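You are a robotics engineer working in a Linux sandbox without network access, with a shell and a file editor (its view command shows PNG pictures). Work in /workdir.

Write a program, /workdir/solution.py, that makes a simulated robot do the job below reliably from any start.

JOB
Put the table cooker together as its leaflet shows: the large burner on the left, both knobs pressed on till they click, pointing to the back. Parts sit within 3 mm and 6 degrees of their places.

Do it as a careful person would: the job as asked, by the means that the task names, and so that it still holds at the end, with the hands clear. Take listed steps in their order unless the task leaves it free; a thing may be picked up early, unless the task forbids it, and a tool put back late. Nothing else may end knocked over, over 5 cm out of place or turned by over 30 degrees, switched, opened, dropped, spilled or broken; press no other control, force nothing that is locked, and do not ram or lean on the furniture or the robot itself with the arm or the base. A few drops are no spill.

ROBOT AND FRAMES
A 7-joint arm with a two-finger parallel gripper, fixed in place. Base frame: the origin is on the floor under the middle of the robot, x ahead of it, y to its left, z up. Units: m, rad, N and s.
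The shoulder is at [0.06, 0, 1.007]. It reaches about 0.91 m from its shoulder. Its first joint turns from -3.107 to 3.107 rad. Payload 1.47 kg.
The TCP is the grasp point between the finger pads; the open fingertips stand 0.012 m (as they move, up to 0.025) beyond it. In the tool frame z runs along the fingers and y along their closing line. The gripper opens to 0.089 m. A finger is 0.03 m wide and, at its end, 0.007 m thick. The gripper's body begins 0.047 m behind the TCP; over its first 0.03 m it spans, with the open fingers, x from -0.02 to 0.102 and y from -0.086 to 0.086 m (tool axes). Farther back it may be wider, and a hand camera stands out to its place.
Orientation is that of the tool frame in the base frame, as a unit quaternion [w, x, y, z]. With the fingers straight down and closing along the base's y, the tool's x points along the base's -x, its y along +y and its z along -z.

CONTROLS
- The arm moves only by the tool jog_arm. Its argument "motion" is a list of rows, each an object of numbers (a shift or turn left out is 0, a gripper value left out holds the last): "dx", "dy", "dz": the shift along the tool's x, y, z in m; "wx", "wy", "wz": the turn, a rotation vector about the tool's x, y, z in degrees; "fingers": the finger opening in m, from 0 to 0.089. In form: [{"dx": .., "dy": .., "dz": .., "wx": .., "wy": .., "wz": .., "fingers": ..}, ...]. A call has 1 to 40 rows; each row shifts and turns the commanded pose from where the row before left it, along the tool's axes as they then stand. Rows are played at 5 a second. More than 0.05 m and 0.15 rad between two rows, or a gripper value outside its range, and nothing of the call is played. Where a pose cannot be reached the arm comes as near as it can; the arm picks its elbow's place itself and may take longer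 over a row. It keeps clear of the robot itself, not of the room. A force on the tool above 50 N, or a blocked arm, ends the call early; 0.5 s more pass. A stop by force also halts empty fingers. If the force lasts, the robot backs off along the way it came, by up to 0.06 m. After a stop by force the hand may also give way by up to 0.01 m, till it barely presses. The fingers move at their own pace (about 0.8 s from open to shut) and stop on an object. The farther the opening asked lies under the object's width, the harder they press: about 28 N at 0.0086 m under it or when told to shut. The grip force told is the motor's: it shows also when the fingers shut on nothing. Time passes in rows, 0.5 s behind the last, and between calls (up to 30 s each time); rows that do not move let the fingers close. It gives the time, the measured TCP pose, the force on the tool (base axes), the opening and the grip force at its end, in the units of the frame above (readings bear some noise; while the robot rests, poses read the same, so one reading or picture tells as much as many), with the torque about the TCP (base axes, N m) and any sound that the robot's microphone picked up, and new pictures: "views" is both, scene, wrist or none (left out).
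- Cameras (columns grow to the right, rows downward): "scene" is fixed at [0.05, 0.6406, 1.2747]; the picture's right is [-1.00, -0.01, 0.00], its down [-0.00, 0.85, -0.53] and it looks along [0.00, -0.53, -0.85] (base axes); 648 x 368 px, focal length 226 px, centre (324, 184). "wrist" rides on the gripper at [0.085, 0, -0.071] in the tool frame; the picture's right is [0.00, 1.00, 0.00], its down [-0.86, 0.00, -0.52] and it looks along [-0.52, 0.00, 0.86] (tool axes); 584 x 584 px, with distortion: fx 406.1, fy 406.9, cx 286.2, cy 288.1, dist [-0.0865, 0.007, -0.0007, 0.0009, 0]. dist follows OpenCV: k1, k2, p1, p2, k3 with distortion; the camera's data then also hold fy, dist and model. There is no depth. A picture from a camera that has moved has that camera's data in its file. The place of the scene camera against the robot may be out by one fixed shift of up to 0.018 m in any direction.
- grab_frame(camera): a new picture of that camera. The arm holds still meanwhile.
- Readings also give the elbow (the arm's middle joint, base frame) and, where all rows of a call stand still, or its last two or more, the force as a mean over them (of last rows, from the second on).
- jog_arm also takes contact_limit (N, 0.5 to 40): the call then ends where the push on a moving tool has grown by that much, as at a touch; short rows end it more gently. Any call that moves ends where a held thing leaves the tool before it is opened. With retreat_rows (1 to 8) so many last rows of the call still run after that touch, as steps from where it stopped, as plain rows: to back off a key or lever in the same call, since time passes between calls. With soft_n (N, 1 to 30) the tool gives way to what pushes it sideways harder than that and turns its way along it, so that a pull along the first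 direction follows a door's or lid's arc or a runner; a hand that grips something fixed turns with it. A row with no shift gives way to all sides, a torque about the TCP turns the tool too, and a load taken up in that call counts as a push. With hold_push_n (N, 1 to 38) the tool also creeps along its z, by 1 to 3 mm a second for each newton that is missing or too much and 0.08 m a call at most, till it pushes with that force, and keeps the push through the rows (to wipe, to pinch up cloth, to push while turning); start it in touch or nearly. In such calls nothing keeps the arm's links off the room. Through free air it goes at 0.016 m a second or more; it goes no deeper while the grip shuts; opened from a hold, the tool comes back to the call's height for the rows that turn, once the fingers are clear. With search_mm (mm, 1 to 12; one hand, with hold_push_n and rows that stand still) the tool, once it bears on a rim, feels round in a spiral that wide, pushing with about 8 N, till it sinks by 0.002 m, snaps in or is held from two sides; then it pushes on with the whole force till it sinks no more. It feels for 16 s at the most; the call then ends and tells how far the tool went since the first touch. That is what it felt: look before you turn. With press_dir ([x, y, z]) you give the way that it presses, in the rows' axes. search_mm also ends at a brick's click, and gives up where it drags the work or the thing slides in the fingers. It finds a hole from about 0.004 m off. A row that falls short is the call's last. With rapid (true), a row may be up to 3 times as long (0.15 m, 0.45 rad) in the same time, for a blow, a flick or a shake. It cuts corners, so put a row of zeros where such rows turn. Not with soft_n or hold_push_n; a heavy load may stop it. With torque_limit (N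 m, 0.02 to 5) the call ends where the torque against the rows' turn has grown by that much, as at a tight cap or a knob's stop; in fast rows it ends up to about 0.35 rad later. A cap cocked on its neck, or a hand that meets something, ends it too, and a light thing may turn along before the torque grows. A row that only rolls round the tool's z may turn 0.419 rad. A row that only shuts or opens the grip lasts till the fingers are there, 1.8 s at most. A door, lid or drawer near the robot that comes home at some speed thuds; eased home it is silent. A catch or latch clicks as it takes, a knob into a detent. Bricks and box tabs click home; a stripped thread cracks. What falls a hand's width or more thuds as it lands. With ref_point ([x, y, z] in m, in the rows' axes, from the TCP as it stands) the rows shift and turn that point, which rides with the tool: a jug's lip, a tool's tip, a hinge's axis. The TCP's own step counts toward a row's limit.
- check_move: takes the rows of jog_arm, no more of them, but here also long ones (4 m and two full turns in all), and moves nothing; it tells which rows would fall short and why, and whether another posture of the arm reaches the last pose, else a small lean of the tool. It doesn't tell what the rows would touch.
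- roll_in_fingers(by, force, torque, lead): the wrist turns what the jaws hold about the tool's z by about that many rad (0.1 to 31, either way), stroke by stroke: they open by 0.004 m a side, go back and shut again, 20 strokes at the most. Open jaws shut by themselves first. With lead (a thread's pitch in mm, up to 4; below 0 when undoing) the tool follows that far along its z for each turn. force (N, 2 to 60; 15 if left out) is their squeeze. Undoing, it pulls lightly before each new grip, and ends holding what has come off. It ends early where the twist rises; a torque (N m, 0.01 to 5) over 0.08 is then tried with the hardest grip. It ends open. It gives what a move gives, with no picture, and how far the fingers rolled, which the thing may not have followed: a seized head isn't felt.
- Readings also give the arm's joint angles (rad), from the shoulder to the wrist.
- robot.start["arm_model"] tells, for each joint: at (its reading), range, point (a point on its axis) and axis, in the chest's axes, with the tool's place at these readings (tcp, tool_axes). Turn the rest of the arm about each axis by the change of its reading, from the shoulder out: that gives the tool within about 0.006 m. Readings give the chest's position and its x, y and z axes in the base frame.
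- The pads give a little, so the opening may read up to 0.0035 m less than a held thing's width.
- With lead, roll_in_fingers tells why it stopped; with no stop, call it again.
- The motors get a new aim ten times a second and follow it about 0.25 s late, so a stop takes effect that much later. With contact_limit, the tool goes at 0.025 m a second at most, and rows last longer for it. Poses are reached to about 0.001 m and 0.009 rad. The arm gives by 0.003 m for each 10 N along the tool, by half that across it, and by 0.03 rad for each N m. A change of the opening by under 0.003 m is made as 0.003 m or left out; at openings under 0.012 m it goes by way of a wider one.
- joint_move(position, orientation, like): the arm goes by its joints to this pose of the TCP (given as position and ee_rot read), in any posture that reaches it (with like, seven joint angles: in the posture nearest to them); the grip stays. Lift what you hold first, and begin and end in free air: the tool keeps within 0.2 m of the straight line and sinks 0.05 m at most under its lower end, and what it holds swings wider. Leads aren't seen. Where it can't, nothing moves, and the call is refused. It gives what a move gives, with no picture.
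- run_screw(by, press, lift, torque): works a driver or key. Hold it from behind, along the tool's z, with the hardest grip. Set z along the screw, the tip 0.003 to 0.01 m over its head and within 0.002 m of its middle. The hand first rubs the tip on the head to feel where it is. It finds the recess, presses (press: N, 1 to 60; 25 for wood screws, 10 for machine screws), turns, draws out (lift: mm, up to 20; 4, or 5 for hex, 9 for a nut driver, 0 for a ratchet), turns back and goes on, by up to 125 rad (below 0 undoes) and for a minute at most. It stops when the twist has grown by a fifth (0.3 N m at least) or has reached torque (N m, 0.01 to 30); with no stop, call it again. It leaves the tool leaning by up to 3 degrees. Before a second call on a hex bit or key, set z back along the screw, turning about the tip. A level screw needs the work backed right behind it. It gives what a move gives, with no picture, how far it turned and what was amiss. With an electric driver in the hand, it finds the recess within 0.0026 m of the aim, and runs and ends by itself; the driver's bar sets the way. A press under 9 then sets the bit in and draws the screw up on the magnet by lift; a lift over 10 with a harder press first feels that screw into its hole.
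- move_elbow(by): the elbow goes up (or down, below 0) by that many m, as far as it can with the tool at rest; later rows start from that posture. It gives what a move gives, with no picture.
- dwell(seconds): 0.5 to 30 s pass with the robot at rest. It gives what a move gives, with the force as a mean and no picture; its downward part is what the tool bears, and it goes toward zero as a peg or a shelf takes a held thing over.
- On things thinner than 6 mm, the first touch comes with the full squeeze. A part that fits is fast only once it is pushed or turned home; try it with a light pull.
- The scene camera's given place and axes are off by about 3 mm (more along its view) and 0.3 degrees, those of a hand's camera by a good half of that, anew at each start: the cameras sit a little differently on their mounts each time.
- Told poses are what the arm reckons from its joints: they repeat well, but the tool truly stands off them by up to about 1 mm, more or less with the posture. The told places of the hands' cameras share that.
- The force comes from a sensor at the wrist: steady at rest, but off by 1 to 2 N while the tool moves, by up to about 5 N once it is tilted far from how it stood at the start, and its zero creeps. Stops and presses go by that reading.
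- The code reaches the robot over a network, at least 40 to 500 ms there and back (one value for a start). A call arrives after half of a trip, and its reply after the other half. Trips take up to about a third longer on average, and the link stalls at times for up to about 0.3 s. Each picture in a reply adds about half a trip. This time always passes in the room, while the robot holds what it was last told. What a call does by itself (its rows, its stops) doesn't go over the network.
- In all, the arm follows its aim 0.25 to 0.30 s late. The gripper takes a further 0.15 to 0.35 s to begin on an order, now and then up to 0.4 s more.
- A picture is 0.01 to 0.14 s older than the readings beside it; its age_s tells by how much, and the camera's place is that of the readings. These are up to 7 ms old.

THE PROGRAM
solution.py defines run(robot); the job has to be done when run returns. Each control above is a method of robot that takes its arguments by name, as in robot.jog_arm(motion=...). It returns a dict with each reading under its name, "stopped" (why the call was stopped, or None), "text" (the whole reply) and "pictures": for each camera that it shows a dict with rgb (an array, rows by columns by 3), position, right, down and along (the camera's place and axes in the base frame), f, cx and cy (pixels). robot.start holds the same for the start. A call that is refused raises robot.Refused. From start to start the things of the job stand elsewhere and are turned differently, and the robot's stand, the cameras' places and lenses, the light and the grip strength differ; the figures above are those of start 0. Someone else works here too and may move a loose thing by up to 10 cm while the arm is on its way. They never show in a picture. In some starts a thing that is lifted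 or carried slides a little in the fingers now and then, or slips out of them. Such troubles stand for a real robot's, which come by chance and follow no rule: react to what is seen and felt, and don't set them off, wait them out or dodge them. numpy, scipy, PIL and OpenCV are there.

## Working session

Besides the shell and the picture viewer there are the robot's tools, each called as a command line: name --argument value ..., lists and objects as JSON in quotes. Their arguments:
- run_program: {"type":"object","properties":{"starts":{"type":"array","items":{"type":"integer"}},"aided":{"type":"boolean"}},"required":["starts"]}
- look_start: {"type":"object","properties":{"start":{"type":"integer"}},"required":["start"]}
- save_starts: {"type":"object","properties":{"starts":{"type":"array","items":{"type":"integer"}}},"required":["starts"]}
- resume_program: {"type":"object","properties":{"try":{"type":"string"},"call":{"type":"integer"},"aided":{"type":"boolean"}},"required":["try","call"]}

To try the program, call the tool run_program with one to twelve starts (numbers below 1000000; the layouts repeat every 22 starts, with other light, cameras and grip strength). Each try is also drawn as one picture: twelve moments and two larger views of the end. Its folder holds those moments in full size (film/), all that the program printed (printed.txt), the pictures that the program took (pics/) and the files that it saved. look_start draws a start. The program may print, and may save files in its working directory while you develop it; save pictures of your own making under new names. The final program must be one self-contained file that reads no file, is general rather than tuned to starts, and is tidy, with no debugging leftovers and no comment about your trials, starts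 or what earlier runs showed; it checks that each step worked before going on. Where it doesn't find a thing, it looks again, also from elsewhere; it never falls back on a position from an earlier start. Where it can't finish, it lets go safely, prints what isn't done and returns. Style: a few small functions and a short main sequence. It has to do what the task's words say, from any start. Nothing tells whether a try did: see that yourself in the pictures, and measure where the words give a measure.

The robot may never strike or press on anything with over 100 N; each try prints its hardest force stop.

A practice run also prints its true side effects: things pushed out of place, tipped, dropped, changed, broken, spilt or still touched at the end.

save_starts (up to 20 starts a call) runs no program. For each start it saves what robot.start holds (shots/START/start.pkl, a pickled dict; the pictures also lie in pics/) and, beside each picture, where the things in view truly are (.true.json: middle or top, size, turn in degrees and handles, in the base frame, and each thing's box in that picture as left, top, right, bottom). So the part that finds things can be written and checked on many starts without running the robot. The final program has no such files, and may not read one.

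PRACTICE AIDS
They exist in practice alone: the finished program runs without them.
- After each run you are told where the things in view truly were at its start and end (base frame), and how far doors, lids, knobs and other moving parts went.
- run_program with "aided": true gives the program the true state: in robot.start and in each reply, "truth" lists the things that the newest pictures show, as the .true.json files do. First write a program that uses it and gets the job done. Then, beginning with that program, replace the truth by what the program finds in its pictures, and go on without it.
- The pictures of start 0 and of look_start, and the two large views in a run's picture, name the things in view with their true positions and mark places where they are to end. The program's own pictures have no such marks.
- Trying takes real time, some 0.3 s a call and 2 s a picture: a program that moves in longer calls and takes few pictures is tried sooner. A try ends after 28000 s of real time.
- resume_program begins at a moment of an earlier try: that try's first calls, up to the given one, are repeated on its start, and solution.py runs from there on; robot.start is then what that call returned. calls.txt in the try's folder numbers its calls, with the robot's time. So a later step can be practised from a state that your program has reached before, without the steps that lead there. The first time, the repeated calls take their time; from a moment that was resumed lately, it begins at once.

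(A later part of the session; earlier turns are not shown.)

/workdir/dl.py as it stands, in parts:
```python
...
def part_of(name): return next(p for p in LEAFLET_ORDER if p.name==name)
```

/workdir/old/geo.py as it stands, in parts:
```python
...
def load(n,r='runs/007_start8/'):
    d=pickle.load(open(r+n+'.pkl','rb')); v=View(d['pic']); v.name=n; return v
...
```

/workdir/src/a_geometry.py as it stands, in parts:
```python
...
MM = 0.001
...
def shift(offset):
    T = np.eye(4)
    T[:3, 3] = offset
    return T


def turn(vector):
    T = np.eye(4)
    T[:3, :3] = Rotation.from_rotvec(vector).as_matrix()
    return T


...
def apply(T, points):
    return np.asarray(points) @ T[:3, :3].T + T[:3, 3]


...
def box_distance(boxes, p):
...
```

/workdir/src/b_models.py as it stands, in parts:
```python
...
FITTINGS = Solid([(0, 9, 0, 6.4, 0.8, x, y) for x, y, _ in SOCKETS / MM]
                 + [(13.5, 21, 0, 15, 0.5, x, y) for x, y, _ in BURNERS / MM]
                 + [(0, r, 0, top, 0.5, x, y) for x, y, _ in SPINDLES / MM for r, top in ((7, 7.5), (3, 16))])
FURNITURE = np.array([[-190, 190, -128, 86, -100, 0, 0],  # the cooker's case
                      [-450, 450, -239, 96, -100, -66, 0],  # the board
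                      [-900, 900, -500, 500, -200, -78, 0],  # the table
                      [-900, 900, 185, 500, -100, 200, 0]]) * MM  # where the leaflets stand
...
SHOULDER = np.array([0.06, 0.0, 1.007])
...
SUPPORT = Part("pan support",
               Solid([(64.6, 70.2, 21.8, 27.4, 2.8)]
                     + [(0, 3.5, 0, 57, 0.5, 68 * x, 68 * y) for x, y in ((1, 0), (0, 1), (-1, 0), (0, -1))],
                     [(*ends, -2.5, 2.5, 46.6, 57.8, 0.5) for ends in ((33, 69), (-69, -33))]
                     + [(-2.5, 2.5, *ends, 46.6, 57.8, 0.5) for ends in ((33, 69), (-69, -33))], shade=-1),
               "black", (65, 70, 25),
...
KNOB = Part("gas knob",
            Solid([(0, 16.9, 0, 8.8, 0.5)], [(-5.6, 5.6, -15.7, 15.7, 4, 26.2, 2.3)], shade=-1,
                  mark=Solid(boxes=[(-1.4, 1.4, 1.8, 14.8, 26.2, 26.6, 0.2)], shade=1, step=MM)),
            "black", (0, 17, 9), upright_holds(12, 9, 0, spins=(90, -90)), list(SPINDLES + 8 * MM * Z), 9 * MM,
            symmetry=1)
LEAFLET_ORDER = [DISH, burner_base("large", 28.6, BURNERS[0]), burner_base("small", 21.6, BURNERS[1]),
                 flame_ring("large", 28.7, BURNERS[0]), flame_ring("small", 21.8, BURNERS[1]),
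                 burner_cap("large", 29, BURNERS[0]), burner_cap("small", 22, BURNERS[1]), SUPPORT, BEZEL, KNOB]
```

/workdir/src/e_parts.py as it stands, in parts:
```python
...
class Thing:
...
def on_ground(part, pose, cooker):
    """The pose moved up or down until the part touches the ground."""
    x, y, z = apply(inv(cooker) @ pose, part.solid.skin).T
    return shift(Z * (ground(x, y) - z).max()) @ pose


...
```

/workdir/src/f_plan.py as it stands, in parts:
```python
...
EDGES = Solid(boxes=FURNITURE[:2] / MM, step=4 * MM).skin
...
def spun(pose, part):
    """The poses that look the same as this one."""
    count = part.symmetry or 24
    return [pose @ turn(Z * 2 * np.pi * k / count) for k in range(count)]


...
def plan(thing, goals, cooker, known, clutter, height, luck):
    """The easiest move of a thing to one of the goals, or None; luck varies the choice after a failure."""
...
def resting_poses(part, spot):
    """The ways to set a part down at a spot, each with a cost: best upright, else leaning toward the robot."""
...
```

```bash
cd /workdir; awk '$1>=254 && $1<=545' runs/013_start14/trace.txt | cut -c1-200; echo; awk '$1>=296 && $1<=400' runs/013_start6/trace.txt | cut -c1-200
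```

```text
  254 DROP large burner base leg 1 [-160.9  -29.3   30.8] T0
  257    grip#123 gap 0.0 N 22.6 F [0.6 0.  0.1]
  258 LANDED large burner base from [-161.  -29.   51.] [(array([-261.,  -68.,  -44.]), 138)]
  268   recognise large burner base [-161.1  -28.6   -0.4] T0 score 0.16 pics [127, 129] | err [ 48.2 -96.4  64.3] tilt 0/138
  268   recognise large burner base [-262.3  -81.2  -28.7] T138 score 0.72 pics [127, 129] | err [ 0.2 -0.3  0.2] tilt 138/138
  279   recognise large burner base [-262.6  -81.4  -28.7] T138 score 0.67 pics [131, 133] | err [-0.1  0.   0.1] tilt 138/138
  279   plan: none
  284   plan: pitch 130 w 57 | pick lean 8 roll -146 spare 30 crowd 5.1 | put [-378.1  -99.7  -28.5] T139 lean 9 roll -0 spare 72
  293    fit pick large burner base pic 137 d [-0.3  0.1  0.   0.  -0.  -0.2] share 0.73 | err [-0.3 -0.1 -0.1] tilt 138/138
  298    approach#140 pick miss [-0.1  0.3 -0.1] [ 0.1 -0.2  0.5] 
  300    grip#141 gap 57.5 N 28.2 F [ 0.6  0.  -0.1]
  311    in_hand pic 146 d [-0.5 -0.   1.  -0.7 -0.6 -0.1] share 0.73 | err [-0.1 -0.2 -0.9] tilt 138/138
  311    fit line_up sockets pic 146 d [ 0.  0. -0. -0. -0. -0.] share 0.00 
  314    approach#150 set_down miss [  0.3   0.3 -11.6] [-0.  0.  0.] stopped
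  327   recognise large burner base [-388.8 -115.   -28.6] T139 score 0.63 pics [155, 157] | err [ 0.3 -0.7  0.1] tilt 139/138
  327   plan: none
  332   plan: pitch 130 w 57 | pick lean 11 roll -26 spare 86 crowd 0.0 | put [-286.8  -88.8  -28.5] T139 lean 9 roll -0 spare 115
  336    fit pick large burner base pic 161 d [-0.7  0.2  0.1 -0.   0.1  0.1] share 0.68 | err [ 0.4 -0.3 -0.4] tilt 139/138
  342    approach#164 pick miss [0.8 0.2 0.5] [0.1 0.3 0.1] 
  344    grip#165 gap 57.5 N 27.7 F [ 0.4 -0.5  0.5]
  351    in_hand pic 170 d [-1.  -0.1  1.   0.1 -1.5  0.2] share 0.70 | err [-1.   0.1 -1.1] tilt 137/137
  351    fit line_up sockets pic 170 d [ 0.  0. -0. -0. -0. -0.] share 0.00 
  355    approach#174 set_down miss [  0.9  -0.3 -11.6] [-0.  0.  0.] stopped
  368   recognise large burner base [-274.6 -109.7  -57.1] T42 score 0.47 pics [179, 181] | err [1.5 0.9 2.4] tilt 42/138
  368   recognise large burner base [-274.6 -109.7  -57.1] T42 score 0.47 pics [179, 181] | err [1.5 0.9 2.4] tilt 42/138
  368   recognise large burner base [-157.8 -223.4  -66.4] T0 score 0.32 pics [179, 181] | err [-111.6 -134.5   -1.6] tilt 0/138
  368   recognise large burner base [-164.7  -17.9   19.6] T40 score 0.32 pics [179, 181] | err [  95.1 -121.8   79.4] tilt 40/138
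  368   FAIL examine -> None #181
  380   recognise large burner base [-376.1 -119.9  -66.4] T0 score 0.02 pics [183, 185] | err [-28.5  92.4  -1.8] tilt 0/138
  380   recognise large burner base [-287.2  -83.5  -29. ] T133 score 0.43 pics [183, 185] | err [2.3 1.1 1.1] tilt 133/138
  380   recognise large burner base [-153.  -136.5  -66. ] T0 score 0.02 pics [183, 185] | err [ -24.6 -131.3   -1.2] tilt 0/138
  380   recognise large burner base [-214.7 -156.7  -66.4] T0 score 0.09 pics [183, 185] | err [-50.4 -71.7  -1.7] tilt 0/138
  380   FAIL examine -> None #185
  392   recognise large burner base [-272.4 -103.3  -22.9] T135 score 0.19 pics [187, 189] | err [ 11.3 -14.1   6.8] tilt 135/138
  392   recognise large burner base [-288.1  -89.1  -28.6] T139 score 0.64 pics [187, 189] | err [-0.2 -1.   0.2] tilt 139/138
  402   recognise large burner base [-288.2  -89.2  -28.5] T139 score 0.63 pics [191, 193] | err [-0.3 -0.9  0.3] tilt 139/138
  402   plan: none
  407   plan: pitch 130 w 57 | pick lean 18 roll -18 spare 97 crowd 0.1 | put [-378.1  -99.7  -28.5] T139 lean 9 roll -0 spare 72
  412    fit pick large burner base pic 197 d [-0.4  0.   0.1  0.   0.1  0.1] share 0.67 | err [-0.2 -0.6 -0. ] tilt 139/138
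  417    approach#200 pick miss [-0.  -0.3 -0.1] [ 0.1 -0.1  0.2] 
  419    grip#201 gap 57.1 N 27.1 F [ 0.7 -0.5 -0.3]
  427    in_hand pic 206 d [-0.7  0.2  1.4 -0.6 -1.4 -0.1] share 0.75 | err [-0.6 -0.6 -0.5] tilt 138/138
  429    in_hand pic 208 d [ 0.  -0.3 -0.1 -0.1  0.1 -0.1] share 0.75 | err [-0.9 -0.6 -0.7] tilt 138/139
  429    fit line_up sockets pic 208 d [ 0.  0. -0. -0. -0. -0.] share 0.00 
  433    approach#212 set_down miss [  0.2  -0.1 -13.5] [-0.  0. -0.] stopped
  445   recognise large burner base [-364.  -119.1  -57.4] T41 score 0.47 pics [217, 219] | err [1.1 1.8 2.2] tilt 41/138
  445   recognise large burner base [-363.9 -119.1  -57.3] T41 score 0.47 pics [217, 219] | err [1.1 1.8 2.2] tilt 41/138
  445   recognise large burner base [-147.6 -134.5  -66. ] T0 score 0.02 pics [217, 219] | err [  -3.1 -225.5   -1.2] tilt 0/138
  445   recognise large burner base [-212.8 -153.7  -66.4] T0 score 0.10 pics [217, 219] | err [ -28.2 -162.3   -1.7] tilt 0/138
  445   FAIL examine -> None #219
  457   recognise large burner base [-280.6 -100.3  -66.4] T0 score 0.03 pics [221, 223] | err [ 18.8 -89.9  -1.8] tilt 0/138
  457   recognise large burner base [-381.  -101.2  -28.8] T138 score 0.70 pics [221, 223] | err [-0.2 -0.4  0.1] tilt 138/138
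  468   recognise large burner base [-381.3 -101.4  -28.8] T138 score 0.54 pics [225, 227] | err [-0.5 -0.1  0.1] tilt 138/138
  468   plan: none
  473   plan: pitch 120 w 57 | pick lean 22 roll 5 spare 107 crowd 0.0 | put [-286.8  -88.8  -28.5] T139 lean 19 roll -0 spare 157
  477    fit pick large burner base pic 231 d [-0.1  0.2  0.   0.  -0.1  0.4] share 0.60 | err [-0.6  0.1 -0. ] tilt 138/138
  482    approach#234 pick miss [-0.2  0.1  0.1] [-0.   0.1 -0.1] 
  484    grip#235 gap 58.0 N 27.9 F [ 0.7 -0.4  0.7]
  491    in_hand pic 240 d [-1.2 -0.1 -0.1 -0.  -0.1  0.1] share 0.53 | err [-0.4 -0.1 -0.9] tilt 138/137
  491    fit line_up sockets pic 240 d [ 0.  0. -0. -0. -0. -0.] share 0.00 
  495    approach#244 set_down miss [ -0.2   0.  -13.3] [-0. -0.  0.] stopped
  507   recognise large burner base [-274.1 -111.   -56.9] T42 score 0.50 pics [249, 251] | err [1.7 0.9 2.5] tilt 42/138
  507   plan: pitch 40 w 57 | pick lean 8 roll 8 spare 64 crowd 0.0 | put [-97.    0.    1.7] T0 lean 40 roll -2 spare 203
  514    fit pick large burner base pic 253 d [ 0.4  0.  -0.  -0.1  0.1 -0.1] share 0.52 | err [2.  1.1 2.1] tilt 42/138
  519    approach#256 pick miss [ 0.6 -0.3  0.3] [0.  0.  0.3] 
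  521    grip#257 gap 57.5 N 27.7 F [0.8 0.1 0.3]
  529    in_hand pic 262 d [ 0.1  0.2 -0.1 -0.1 -0.1 -0.4] share 0.51 | err [-0.7 -0.5  3. ] tilt 0/180
  529    fit line_up sockets pic 262 d [ 0. -0.  0.  0.  0.  0.] share 0.89 
  535    approach#265 insert miss [0.4 0.  1.7] [0.  0.3 0.1] stopped
  539    fit sits large burner base pic 268 d [ 1.4  0.4  1.2  0.4 -2.1 -0.4] share 0.56 | err [-0.1 -0.1  2.6] tilt 2/180
  539 DONE large burner base #268 q3 0.09

  296 DROP small burner base leg 0 [ 271.4 -126.6   54.6] T1
  298    grip#166 gap 0.0 N 23.1 F [ 0.1 -0.4  0.3]
  299 LANDED small burner base from [ 272. -127.   75.] [(array([ 223., -161.,  -46.]), 125)]
  308   recognise small burner base [ 274.1 -127.7  -66.4] T0 score 0.02 pics [170, 172] | err [ 37.1 -48.2   0.5] tilt 0/125
  308   recognise small burner base [ 225.5 -144.7  -33.7] T126 score 0.48 pics [170, 172] | err [-0.3 -0.1  0.7] tilt 126/125
  318   recognise small burner base [ 225.3 -144.5  -33.7] T126 score 0.45 pics [174, 176] | err [-0.1  0.1  0.8] tilt 126/125
  318   recognise small burner base [  96.1 -195.4  -66.4] T0 score 0.21 pics [174, 176] | err [-44.4 123.9   0.5] tilt 0/125
  318   recognise small burner base [ 225.1 -144.7  -33.5] T126 score 0.47 pics [174, 176] | err [-0.2 -0.1  0.8] tilt 126/125
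  318   recognise small burner base [ 163.8 -193.4  -66.4] T0 score 0.11 pics [174, 176] | err [-37.1  56.5   0.5] tilt 0/125
  318   FAIL examine -> None #176
  329   recognise small burner base [ 274.  -127.9  -66.4] T0 score 0.02 pics [178, 180] | err [ 37.  -48.1   0.5] tilt 0/125
  329   recognise small burner base [ 225.6 -144.7  -33.5] T126 score 0.45 pics [178, 180] | err [-0.2 -0.2  0.8] tilt 126/125
  329   recognise small burner base [ 167.  -189.8  -66.4] T0 score 0.13 pics [178, 180] | err [-33.2  53.6   0.5] tilt 0/125
  329   FAIL examine -> None #180
  344   recognise small burner base [-91.2  12.6   3.6] T20 score 0.30 pics [182, 186] | err [141.2 329.3  69.2] tilt 20/125
  344   recognise small burner base [  76.1 -173.4  -33.1] T104 score 0.29 pics [182, 186] | err [-40.7 134.6   8.3] tilt 104/125
  344   recognise small burner base [ 151.9 -185.   -66.4] T0 score 0.11 pics [182, 186] | err [-29.7  69.1   0.5] tilt 0/125
  344   recognise small burner base [115.6 -39.8  -0.4] T0 score 0.05 pics [182, 186] | err [112.3 116.8  66.4] tilt 0/125
  344   FAIL examine -> None #186
  356   recognise small burner base [ 450.7 -157.2  -78. ] T0 score 0.01 pics [188, 190] | err [  21.8 -226.6  -11.1] tilt 0/125
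  356   FAIL examine -> None #190
  372 survey 32 leads #198
  387   recognise small burner base [ 225.1 -144.8  -33.1] T127 score 0.44 pics [200, 202] | err [-0.   0.1  1. ] tilt 127/125
  387   recognise small burner base [  96.  -195.3  -66.4] T0 score 0.20 pics [200, 202] | err [-44.4 124.    0.5] tilt 0/125
  387   recognise small burner base [ 225.1 -144.7  -33.5] T126 score 0.45 pics [200, 202] | err [-0.2  0.   0.8] tilt 126/125
  387   recognise small burner base [ 163.9 -193.4  -66.4] T0 score 0.11 pics [200, 202] | err [-37.1  56.5   0.5] tilt 0/125
  387   FAIL examine -> None #202
```

```bash
cd /workdir; grep -h "press#" runs/013_start{2,10,11,12,20}/trace.txt | cut -c1-150 | head -60; tail -42 runs/013_start20/trace.txt | cut -c1-190
```

```text
  713    press#366 10 {} [-39.6 -98.1  44.7] T180 F [-3.7 -3.8 10.6] False 
  716    press#368 17 {} [-39.6 -98.2  44.6] T180 F [-4.5 -4.3 17.4] False 
  719    press#370 24 {} [-39.6 -98.3  44.5] T180 F [-5.5 -6.6 24.3] False 
  722    press#372 31 {} [-39.5 -98.8  43.3] T179 F [-8.2 -8.4 31.6] True 
  724    press#374 2 {} [-39.5 -98.9  43.2] T179 F [4.8 6.1 0.9] True 
  773    press#398 10 {} [  40.3 -101.2   46.7] T173 F [-1.6 -1.2  9.5] False 
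  776    press#400 17 {} [  40.3 -101.    46.6] T173 F [-4.1 -4.2 17.5] False 
  778    press#402 24 {} [  40.1 -101.1   46.5] T173 F [-6.6 -6.9 23.7] False 
  781    press#404 31 {} [  40.1 -101.7   45.4] T173 F [-7.7 -7.7 31.3] True 
  784    press#406 2 {} [  40.2 -101.8   45.3] T172 F [4.9 6.6 1.4] True 
  588    press#296 8 {'search_mm': 4} [ 39.6 -98.2  25.3] T179 F [0.6 0.1 1.2] False clock: 588.0 / position: [0.5472, 0.356, 0.8432] / ee_rot: [-0.00
  630    press#319 10 {} [-40.  -98.8  45.1] T179 F [-2.  -1.3  9.7] False 
  633    press#321 17 {} [-40.1 -98.6  45. ] T180 F [-5.  -4.1 16.9] False 
  636    press#323 24 {} [-40.1 -98.8  44.9] T179 F [-6.6 -5.7 25.1] False 
  639    press#325 31 {} [-40.1 -98.8  44.8] T179 F [-8.3 -8.1 32. ] False 
  642    press#327 38 {} [-39.9 -99.3  43.2] T179 F [-10.   -9.3  37.8] True 
  645    press#329 2 {} [-40.  -99.6  43.1] T178 F [9.4 8.6 0.2] True 
  691    press#353 10 {} [  40.  -102.7   44.7] T173 F [-4.7 -3.1 10.7] False 
  694    press#355 17 {} [  40.  -102.7   44.6] T173 F [-8.  -4.3 17.8] False 
  697    press#357 24 {} [  39.7 -103.4   43.6] T172 F [-9.5 -6.2 24.2] True 
  700    press#359 2 {} [  39.8 -103.5   43.6] T172 F [4.7 4.1 1.4] True 
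  761    press#364 10 {} [-40.2 -97.7  45.1] T180 F [-2.9 -1.3  9.8] False 
  764    press#366 17 {} [-40.1 -97.7  45.1] T180 F [-5.9 -3.3 16.7] False 
  767    press#368 24 {} [-40.1 -97.8  44.9] T180 F [-7.8 -4.6 23.9] False 
  770    press#370 31 {} [-40.2 -98.2  44. ] T179 F [-10.6  -6.5  32.1] True 
  773    press#372 2 {} [-40.2 -98.4  44. ] T179 F [7.3 4.7 0.6] True 
  876    press#420 8 {'search_mm': 4} [  39.8 -103.    46.7] T171 F [-0.2  1.   1.9] False clock: 876.5 / position: [0.5583, 0.2295, 0.8648] / ee_rot:
  878    press#421 10 {} [  39.9 -102.4   46.1] T171 F [-2.1  0.   9.4] False 
  882    press#423 17 {} [  39.9 -102.2   45.9] T171 F [-6.6 -1.9 17.6] False 
  885    press#425 24 {} [  39.7 -102.7   45.1] T171 F [-8.9 -2.7 24.9] True 
  888    press#427 2 {} [  39.6 -102.6   45.1] T171 F [6.4 3.  0.8] True 
  597    press#292 8 {'search_mm': 4} [ 38.8 -99.6  25.2] T178 F [ 0.4 -0.1  1.1] False clock: 596.8 / position: [0.4566, 0.3837, 0.8434] / ee_rot: [-
  641    press#315 10 {} [-40.4 -98.6  44.9] T180 F [-2.7 -3.6  9.4] False 
  644    press#317 17 {} [-40.5 -98.7  44.8] T180 F [-3.4 -4.8 17.1] False 
  646    press#319 24 {} [-40.5 -98.7  44.7] T180 F [-5.5 -7.8 24. ] False 
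  650    press#321 31 {} [-40.5 -99.1  43.6] T180 F [-6.4 -9.3 30.9] True 
  652    press#323 2 {} [-40.4 -99.1  43.6] T179 F [3.8 6.1 0.6] True 
  700    press#347 10 {} [  39.5 -102.1   45.9] T172 F [-3.3 -3.1  9.8] False 
  702    press#349 17 {} [  39.5 -102.1   45.8] T172 F [-3.9 -4.2 16.1] False 
  706    press#351 24 {} [  39.7 -102.7   44.7] T172 F [-5.8 -5.7 23. ] True 
  708    press#353 2 {} [  39.7 -102.7   44.7] T172 F [2.1 3.2 2.2] True 
  667    press#323 10 {} [-40.6 -97.6  45.1] T180 F [-4.  -3.2 10.1] False 
  670    press#325 17 {} [-40.5 -97.7  44.9] T179 F [-5.5 -4.1 16.6] False 
  673    press#327 24 {} [-40.5 -98.   43.8] T179 F [-9.3 -6.8 24.8] True 
  676    press#329 2 {} [-40.5 -98.2  43.8] T179 F [5.6 3.1 1.7] True 
  729    press#353 8 {'search_mm': 4} [  39.7 -103.7   46.5] T170 F [-1.  -0.1  1.5] False clock: 728.6 / position: [0.5948, 0.2588, 0.8644] / ee_rot:
  730    press#354 10 {} [  39.6 -103.3   46. ] T170 F [-5.  -2.3 11.2] False 
  733    press#356 17 {} [  39.4 -103.6   45.6] T170 F [-7.  -3.  17.3] False 
  736    press#358 24 {} [  39.1 -103.7   44.3] T170 F [-8.7 -3.9 24.3] True 
  739    press#360 2 {} [  39.2 -103.4   44.2] T170 F [6.3 3.2 0.9] True 
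  587 DONE knob bezel #281 q3 -0.11
  597   recognise knob bezel [  92.6 -197.2  -66.1] T0 score 0.75 pics [284, 286] | err [ 0.6 -0.2 -0.1] tilt 0/0
  597   plan: pitch 0 w 42 | pick lean 0 roll 24 spare 203 crowd 0.0 | put [ 40. -99.   0.] T0 lean 0 roll 2 spare 119
  602    fit pick knob bezel pic 288 d [ 0.2 -0.4  0.  -0.   0.1 -0. ] share 0.72 | err [ 0.8 -0.7 -0.1] tilt 0/0
  608    approach#291 pick miss [-0.2  0.2 -0.1] [ 0.3 -0.2  0. ] 
  610    grip#292 gap 41.9 N 28.1 F [ 0.1 -0.1  0.2]
  617    in_hand pic 297 d [ 0.2  0.5 -0.  -0.  -0.4 -0. ] share 0.64 | err [ 0.7 -0.6 -0.2] tilt 0/1
  617    fit line_up sockets pic 297 d [ 0.1  0.1  0.  -0.  -0.  -0. ] share 0.53 
  624    approach#300 insert miss [ 0.6  0.1 -0.1] [-0.2 -0.1 -0.2] stopped
  627    fit sits knob bezel pic 303 d [ 0.6 -0.3  0.2 -1.3  0.8 -1.6] share 0.55 | err [ 0.4 -0.4  0.1] tilt 2/0
  627 DONE knob bezel #303 q3 -0.00
  638   recognise gas knob [ -32.3 -197.   -66.1] T0 score 0.79 pics [306, 308] | err [ 0.1 -0.1 -0. ] tilt 0/0
  638   plan: pitch 0 w 12 | pick lean 0 roll 27 spare 234 crowd 0.0 | put [-40. -99.   8.] T0 lean 0 roll -6 spare 128
  646    fit pick gas knob pic 310 d [ 0.5  0.4 -0.   0.  -0.  -0.4] share 0.77 | err [ 0.6 -0.5 -0. ] tilt 0/0
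  651    approach#313 pick miss [0.2 0.1 0.3] [-0.1  0.1  0. ] 
  652    grip#314 gap 11.9 N 28.0 F [ 0.4 -0.1  0.1]
  660    in_hand pic 319 d [-0.7  0.5 -0.   0.2 -0.1  0.3] share 0.78 | err [ 0.7 -1.   0.3] tilt 0/0
  660    fit line_up sockets pic 319 d [ 0.1  0.1  0.  -0.  -0.  -0. ] share 0.70 
  666    approach#322 insert miss [-0.   0.2  1.7] [-0.1  0.2 -0.4] stopped
  667    press#323 10 {} [-40.6 -97.6  45.1] T180 F [-4.  -3.2 10.1] False 
  670    press#325 17 {} [-40.5 -97.7  44.9] T179 F [-5.5 -4.1 16.6] False 
  673    JOG#327 ['click_on', 'press'] stopped: None F [-9.3 -6.8 24.8] gap 11.9 ['heard: snap']
  673    press#327 24 {} [-40.5 -98.   43.8] T179 F [-9.3 -6.8 24.8] True 
  676    press#329 2 {} [-40.5 -98.2  43.8] T179 F [5.6 3.1 1.7] True 
  682    fit sits gas knob pic 333 d [ 0.2  0.2  0.1  0.1 -0.2  0.4] share 0.79 | err [ 0.5 -0.4  0.2] tilt 0/0
  682 DONE gas knob #333 q3 0.29
  692   recognise gas knob [  31.9 -196.9  -66.1] T0 score 0.80 pics [336, 338] | err [ 0.6 -0.9 -0. ] tilt 0/0
  692   plan: pitch 7 w 12 | pick lean 7 roll -50 spare 242 crowd 0.0 | put [ 40. -99.   8.] T0 lean 7 roll -13 spare 149
  702    fit pick gas knob pic 340 d [ 0.2  0.1  0.   0.  -0.  -0.1] share 0.72 | err [ 0.9 -0.9  0. ] tilt 0/0
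  707    approach#343 pick miss [-0.1 -0.2 -0.4] [-0.   0.1  0.2] 
  709    grip#344 gap 11.9 N 28.2 F [ 0.  -0.3  0.1]
  716    in_hand pic 349 d [-0.1  0.4  0.   0.1 -0.1  0.3] share 0.75 | err [ 0.2 -1.   0.4] tilt 0/0
  716    fit line_up sockets pic 349 d [ 0.1  0.1  0.  -0.   0.   0. ] share 0.64 
  721    approach#352 insert miss [0.2 0.  6.2] [-0.4  0.1  0. ] stopped
  729    press#353 8 {'search_mm': 4} [  39.7 -103.7   46.5] T170 F [-1.  -0.1  1.5] False clock: 728.6 / position: [0.5948, 0.2588, 0.8644] / ee_rot: [-0.025, 0.937, 0.337, 0.083] / wrist_f
  730    press#354 10 {} [  39.6 -103.3   46. ] T170 F [-5.  -2.3 11.2] False 
  733    press#356 17 {} [  39.4 -103.6   45.6] T170 F [-7.  -3.  17.3] False 
  736    JOG#358 ['click_on', 'press'] stopped: None F [-8.7 -3.9 24.3] gap 11.9 ['heard: snap']
  736    press#358 24 {} [  39.1 -103.7   44.3] T170 F [-8.7 -3.9 24.3] True 
  739    press#360 2 {} [  39.2 -103.4   44.2] T170 F [6.3 3.2 0.9] True 
  745    fit sits gas knob pic 364 d [-0.1  0.1  0.3  0.5 -0.   0.3] share 0.76 | err [ 0.6 -0.4  0.5] tilt 0/0
  745 DONE gas knob #364 q3 0.26
```

```bash
cd /workdir
cat > t20.py <<'E'
# hold coverage: which flat positions have no direct plan / no regrasp plan
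from dl import *
import sys,json
cook={}
for f in sorted(glob.glob('runs/*/state1.pkl')):
    cook[int(f.split('start')[1].split('/')[0])%22]=pickle.load(open(f,'rb'))['cooker']
rng=np.random.default_rng(int(sys.argv[1]))
def starts(s):
    out=[]
    for f in glob.glob(f'shots/{s}/**/*.true.json',recursive=True):
        d=json.load(open(f)); d=d if isinstance(d,list) else d.get('things',d)
        for t in d:
            if not any(t['name']==n and norm(np.array(t['centre'])-c)<.01 for n,c in out): out.append((t['name'],np.array(t['centre'])))
    return out
tot=[0,0,0]
for s,C in sorted(cook.items()):
    for name,c in starts(s):
        if name not in [p.name for p in LEAFLET_ORDER]: continue
        if len(sys.argv)>2 and sys.argv[2] not in name: continue
        part=part_of(name); k=LEAFLET_ORDER.index(part)
        seat_of=lambda p,pl: C@shift(pl)@turn(Z*np.pi/4*(p is SUPPORT))
        seated=[Thing(p,seat_of(p,pl)) for p in LEAFLET_ORDER[:k] for pl in p.seats]
        x0,y0,_=apply(inv(C),c); pl=part.seats[-1 if x0>0 else 0]
        if x0>0 and len(part.seats)>1: seated.append(Thing(part,seat_of(part,part.seats[0])))
        known=np.vstack([apply(C,EDGES),apply(C,FITTINGS.skin)]+[t.points for t in seated])
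        for _ in range(2):
            while 1:
                d=rng.uniform(.03,.1); a=rng.uniform(0,6.3); x,y=x0+d*np.cos(a),y0+d*np.sin(a)
                if box_distance(FURNITURE[:1],np.array([x,y,-.03]))>part.face[1]*MM+.002 and y<.11: break
            pose=on_ground(part,C@shift([x,y,0])@turn(Z*rng.uniform(0,6.3)*(part is not KNOB)+Z*rng.uniform(-1,1)),C)
            th=Thing(part,pose); E=np.zeros((0,3)); h=known[:,2].max()+.014
            m=plan(th,[(0.,p) for p in spun(seat_of(part,pl),part)],C,known,E,h,lambda:0); r=0
            if m is None:
                spot=apply(C,[np.sign(x)*.3,-.12,-.066]); r=1
                m=plan(th,resting_poses(part,spot),C,known,E,h,lambda:0)
                if m is None: r=2
                print(s,name,'(%.0f,%.0f)'%(x/MM,y/MM),'r=%.2f'%norm((pose[:3,3]-SHOULDER)[:2]),['','regrasp','NONE'][r],flush=True)
            tot[r]+=1
print(tot)
E
export OMP_NUM_THREADS=1 OPENBLAS_NUM_THREADS=1; ls shots/0 shots/0/pics; time python t20.py 0
```

```text
shots/0:
pics
start.pkl

shots/0/pics:
000_scene.json
000_scene.png
000_scene.true.json
000_wrist.json
000_wrist.png
000_wrist.true.json
11 small burner base (492,5) r=0.87 regrasp
[529, 1, 0]
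real	0m11.143s
user	0m10.493s
sys	0m0.157s
```

```bash
cd /workdir; cat > t21.py <<'E'
# hold coverage next to the case's walls and on its top
from dl import *
import sys,json
cook={}
for f in sorted(glob.glob('runs/*/state1.pkl')):
    cook[int(f.split('start')[1].split('/')[0])%22]=pickle.load(open(f,'rb'))['cooker']
for s in map(int,sys.argv[1].split(',')):
  C=cook[s]; print('layout',s,'r %.2f'%norm((C[:3,3]-SHOULDER)[:2]))
  for k,part in enumerate(LEAFLET_ORDER):
    seat_of=lambda p,pl: C@shift(pl)@turn(Z*np.pi/4*(p is SUPPORT))
    seated=[Thing(p,seat_of(p,pl)) for p in LEAFLET_ORDER[:k] for pl in p.seats]
    known=np.vstack([apply(C,EDGES),apply(C,FITTINGS.skin)]+[t.points for t in seated]); pl=part.seats[0]
    R=part.face[1]; out=''
    for group in [[(x,-128-R-g) for x in(-150,-70,0,100)] for g in (0,5,12)]+[[(sx*(190+R+g),y) for sx in(-1,1) for y in(-100,0)] for g in (0,5,12)]+[[(0,-50),(-100,-100),(150,-100),(0,0),(0,50)]]:
      for x,y in group:
        pose=on_ground(part,C@shift([x*MM,y*MM,0])@turn(Z*.5),C) if abs(x)<190 and y>-128 else C@shift([x*MM,y*MM,-.066])@turn(Z*.5)
        th=Thing(part,pose); E=np.zeros((0,3)); h=known[:,2].max()+.014
        m=plan(th,[(0.,p) for p in spun(seat_of(part,pl),part)],C,known,E,h,lambda:0); r=0
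        if m is None:
            spot=apply(C,[np.sign(x+.1)*.3,-.12,-.066]); r=1
            m=plan(th,resting_poses(part,spot),C,known,E,h,lambda:0)
            if m is None: r=2
        out+='.rN'[r]
      out+=' '
    print('  %-18s'%part.name,out,flush=True)
E
export OMP_NUM_THREADS=1 OPENBLAS_NUM_THREADS=1; time python t21.py 6,2,0
```

```text
layout 6 r 0.58
  drip dish          .... .... .... .... .... .... ..... 
  large burner base  .... .... .... .... .... .... ..... 
  small burner base  .... .... .... .... .... .... ..... 
  large flame ring   .... .... .... .... .... .... ..... 
  small flame ring   .... .... .... .... .... .... ..... 
  large burner cap   .... .... .... .... .... .... ..... 
  small burner cap   .... .... .... .... .... .... ..... 
  pan support        .... .... .... .... .... .... ..... 
  knob bezel         .... .... .... .... .... .... ..... 
  gas knob           NNNN .... .... NNNN NNNN NNNN ..... 
layout 2 r 0.70
  drip dish          .... .... .... .... .... .... ..... 
  large burner base  .... .... .... .... .... .... ..... 
  small burner base  .... .... .... .N.N .N.. .... ..... 
  large flame ring   .... .... .... .N.N .N.N .N.. ..... 
  small flame ring   .... .... .... .N.N .N.N .N.N ..... 
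  large burner cap   .... .... .... .N.N .N.N .N.. ..... 
  small burner cap   .... .... .... .N.N .N.N .N.N ..... 
  pan support        .... .... .... .... .... .... ..... 
  knob bezel         .... .... .... .N.N .N.N .N.N ..... 
  gas knob           NNNN .... .... NNNN NNNN NNNN ..... 
layout 0 r 0.69
  drip dish          .... .... .... .... .... .... ..... 
  large burner base  .... .... .... .... .... .... ..... 
  small burner base  .... .... .... .N.N .N.. .... ..... 
  large flame ring   .... .... .... .N.N .N.N .N.. ..... 
  small flame ring   .... .... .... .N.N .N.N .N.. ..... 
  large burner cap   .... .... .... .N.N .N.N .N.. ..... 
  small burner cap   .... .... .... .N.N .N.N .N.. ..... 
  pan support        .... .... .... .... .... .... ..... 
  knob bezel         .... .... .... .N.N .N.N .N.N ..... 
  gas knob           NNNN .... .... NNNN NNNN NNNN ..... 
real	0m33.165s
user	0m32.912s
sys	0m0.044s
```

```bash
cd /workdir; awk '$1>=957 && $1<=1005' runs/013_start6/trace.txt | cut -c1-200; echo;  awk '$1>=1022 && $1<=1050' runs/013_start7/trace.txt | cut -c1-200; echo; awk '$1>=2368 && $1<=2410 || $1>=2688 && $1<2780' runs/013_start14/trace.txt | cut -c1-200
```

```text
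  957 DROP knob bezel leg 1 [ -55.5 -122.5   72.5] T0
  960    grip#459 gap 0.0 N 20.3 F [-0.7 -0.2  0.2]
  960 LANDED knob bezel from [ -56. -122.   76.] [(array([ -68., -148.,  -62.]), 0)]
  970   recognise knob bezel [ -76.3 -141.1  -11.7] T40 score 0.25 pics [463, 465] | err [ 3.4  8.7 53.7] tilt 40/0
  970   recognise knob bezel [ -67.7 -148.1  -65.3] T0 score 0.80 pics [463, 465] | err [-0.3 -0.1  1.1] tilt 0/0
  979   recognise knob bezel [ -67.7 -148.   -64.6] T0 score 0.81 pics [467, 469] | err [-0.3 -0.   1.8] tilt 0/0
  979   plan: none
  984   plan: none
  984 GIVEUP the knob bezel lies where it can't be taken
  991   recognise knob bezel [ -94.2 -195.6  -66.1] T0 score 0.01 pics [473, 475] | err [-49.8  22.6   0.3] tilt 0/0
  991   recognise knob bezel [ -67.7 -147.9  -64.8] T0 score 0.81 pics [473, 475] | err [-0.1 -0.1  1.6] tilt 0/0
 1000   recognise knob bezel [ -67.8 -147.8  -63.8] T0 score 0.81 pics [477, 479] | err [-0.1  0.1  2.6] tilt 0/0
 1000   plan: none
 1005   plan: none
 1005 GIVEUP the knob bezel lies where it can't be taken

 1022 DROP knob bezel leg 1 [ 52.4 -99.   71.6] T0
 1025    grip#519 gap 0.0 N 21.3 F [ 0.3 -1.2 -0.7]
 1026 LANDED knob bezel from [ 52. -99.  75.] [(array([ 89., -98.,   4.]), 0)]
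 1036   recognise knob bezel [  76.4 -104.5    2.6] T8 score 0.25 pics [523, 525] | err [-13.2   3.    3.1] tilt 8/0
 1036   recognise knob bezel [117.4   9.   -0.1] T0 score 0.16 pics [523, 525] | err [88.9 66.5  0.3] tilt 0/0
 1036   recognise knob bezel [-39.5 -98.9   0.1] T0 score 0.68 pics [523, 525] | err [-0.1 -0.2  0.5] tilt 0/0
 1036   recognise knob bezel [70.7 32.8 -0.1] T0 score 0.17 pics [523, 525] | err [ 66.9 114.    0.3] tilt 0/0
 1036   FAIL examine -> None #525
 1047   recognise knob bezel [ 241.8 -126.3  -66.1] T0 score 0.01 pics [527, 529] | err [ 102.8 -116.8  -65.7] tilt 0/0
 1047   recognise knob bezel [130.  -11.3  10.4] T16 score 0.32 pics [527, 529] | err [86.6 41.7 10.7] tilt 16/0
 1047   recognise knob bezel [ 97.6 -97.7  -0.1] T0 score 0.37 pics [527, 529] | err [ 7.3 -5.1  0.3] tilt 0/0
 1047   recognise knob bezel [120.5 -60.3  -0.1] T0 score 0.20 pics [527, 529] | err [48.4 10.2  0.3] tilt 0/0
 1047   FAIL examine -> None #529

 2368 DROP knob bezel leg 1 [ -27.9 -105.2   72.3] T0
 2371    grip#1011 gap 0.0 N 21.2 F [ 1.  -1.2 -0.2]
 2372 LANDED knob bezel from [ -28. -105.   76.] [(array([   2., -125.,    4.]), 0)]
 2383   recognise knob bezel [ -27.5 -104.    -0.1] T0 score 0.17 pics [1015, 1017] | err [18.2 31.7  0.2] tilt 0/0
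 2383   recognise knob bezel [ 161.2 -194.9  -66.1] T0 score 0.13 pics [1015, 1017] | err [ -55.1 -164.5  -65.6] tilt 0/0
 2383   recognise knob bezel [72.5 32.6 -0.1] T0 score 0.13 pics [1015, 1017] | err [163.3 -55.4   0.2] tilt 0/0
 2383   recognise knob bezel [118.1 -21.4   9.4] T27 score 0.28 pics [1015, 1017] | err [ 112.3 -106.9    9.3] tilt 27/0
 2383   FAIL examine -> None #1017
 2394   recognise knob bezel [  90.6 -197.7  -66.1] T0 score 0.03 pics [1019, 1021] | err [-64.4 -94.4 -65.7] tilt 0/0
 2394   recognise knob bezel [ 161.2 -194.5  -66.1] T0 score 0.19 pics [1019, 1021] | err [ -54.7 -164.5  -65.6] tilt 0/0
 2394   recognise knob bezel [114.1 -46.9  10.3] T30 score 0.35 pics [1019, 1021] | err [  89.4 -102.7   10.1] tilt 30/0
 2394   recognise knob bezel [  39.2 -112.9   -0.1] T0 score 0.19 pics [1019, 1021] | err [ 15.4 -35.6   0.3] tilt 0/0
 2394   FAIL examine -> None #1021
 2406   recognise knob bezel [-152.5 -225.7  -66.1] T0 score 0.78 pics [1023, 1025] | err [-0.4  0.1  0.2] tilt 0/0
 2406   plan: pitch 0 w 42 | pick lean 0 roll 23 spare 249 crowd 0.0 | put [-40. -99.   0.] T0 lean 0 roll -5 spare 155
 2688 DROP gas knob leg 0 [ -31.3 -197.6   44.5] T0
 2691    grip#1152 gap 0.0 N 23.4 F [ 0.8 -1.1 -0.1]
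 2692 LANDED gas knob from [ -31. -198.   57.] [(array([   9., -192.,  -51.]), 94)]
 2704   recognise gas knob [ -26.8 -203.2  -66.1] T0 score 0.05 pics [1156, 1158] | err [-14.6  34.9  -1.6] tilt 0/94
 2704   recognise gas knob [  30.2 -195.8  -64. ] T7 score 0.47 pics [1156, 1158] | err [0.2 2.1 2.5] tilt 7/0
 2704   recognise gas knob [ 155.3 -201.9  -66.1] T0 score 0.34 pics [1156, 1158] | err [   5.4 -121.3    0.6] tilt 0/0
 2704   recognise gas knob [-50.6 -38.7  -0.1] T0 score 0.31 pics [1156, 1158] | err [147.1  73.7  64.3] tilt 0/94
 2704   FAIL examine -> None #1158
 2723   recognise gas knob [ -29.  -200.9  -66.1] T0 score 0.05 pics [1160, 1162] | err [-12.4  37.3  -1.6] tilt 0/94
 2723   recognise gas knob [  34.4 -195.7  -66. ] T1 score 0.53 pics [1160, 1162] | err [ 0.4 -0.3  0.6] tilt 1/0
 2737   recognise gas knob [  34.4 -195.7  -66. ] T1 score 0.71 pics [1164, 1166] | err [ 0.4 -0.3  0.6] tilt 1/0
 2737   plan: pitch 0 w 12 | pick lean 1 roll -25 spare 269 crowd 0.1 | put [-40. -99.   8.] T0 lean 0 roll 10 spare 152
 2746    fit pick gas knob pic 1168 d [-0.1  0.6 -0.  -0.   0.1  0.8] share 0.60 | err [0.8 0.1 0.6] tilt 0/0
 2749    approach#1170 pick miss [ 0.7  0.1 16.4] [ 0.4  0.2 -0.3] stopped
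 2751   FAIL pick -> False #1172
 2761   recognise gas knob [  34.8 -195.2  -66.1] T0 score 0.70 pics [1175, 1177] | err [0.1 0.3 0.5] tilt 0/0
 2761   plan: pitch 7 w 12 | pick lean 7 roll -26 spare 295 crowd 0.1 | put [-40. -99.   8.] T0 lean 7 roll 10 spare 185
 2770    fit pick gas knob pic 1179 d [-0.1  0.1  0.   0.  -0.   0.5] share 0.61 | err [0.1 0.4 0.5] tilt 0/0
 2773    approach#1181 pick miss [-0.8 -0.9 14. ] [ 0.2  0.1 -0. ] stopped
 2775   FAIL pick -> False #1183
```

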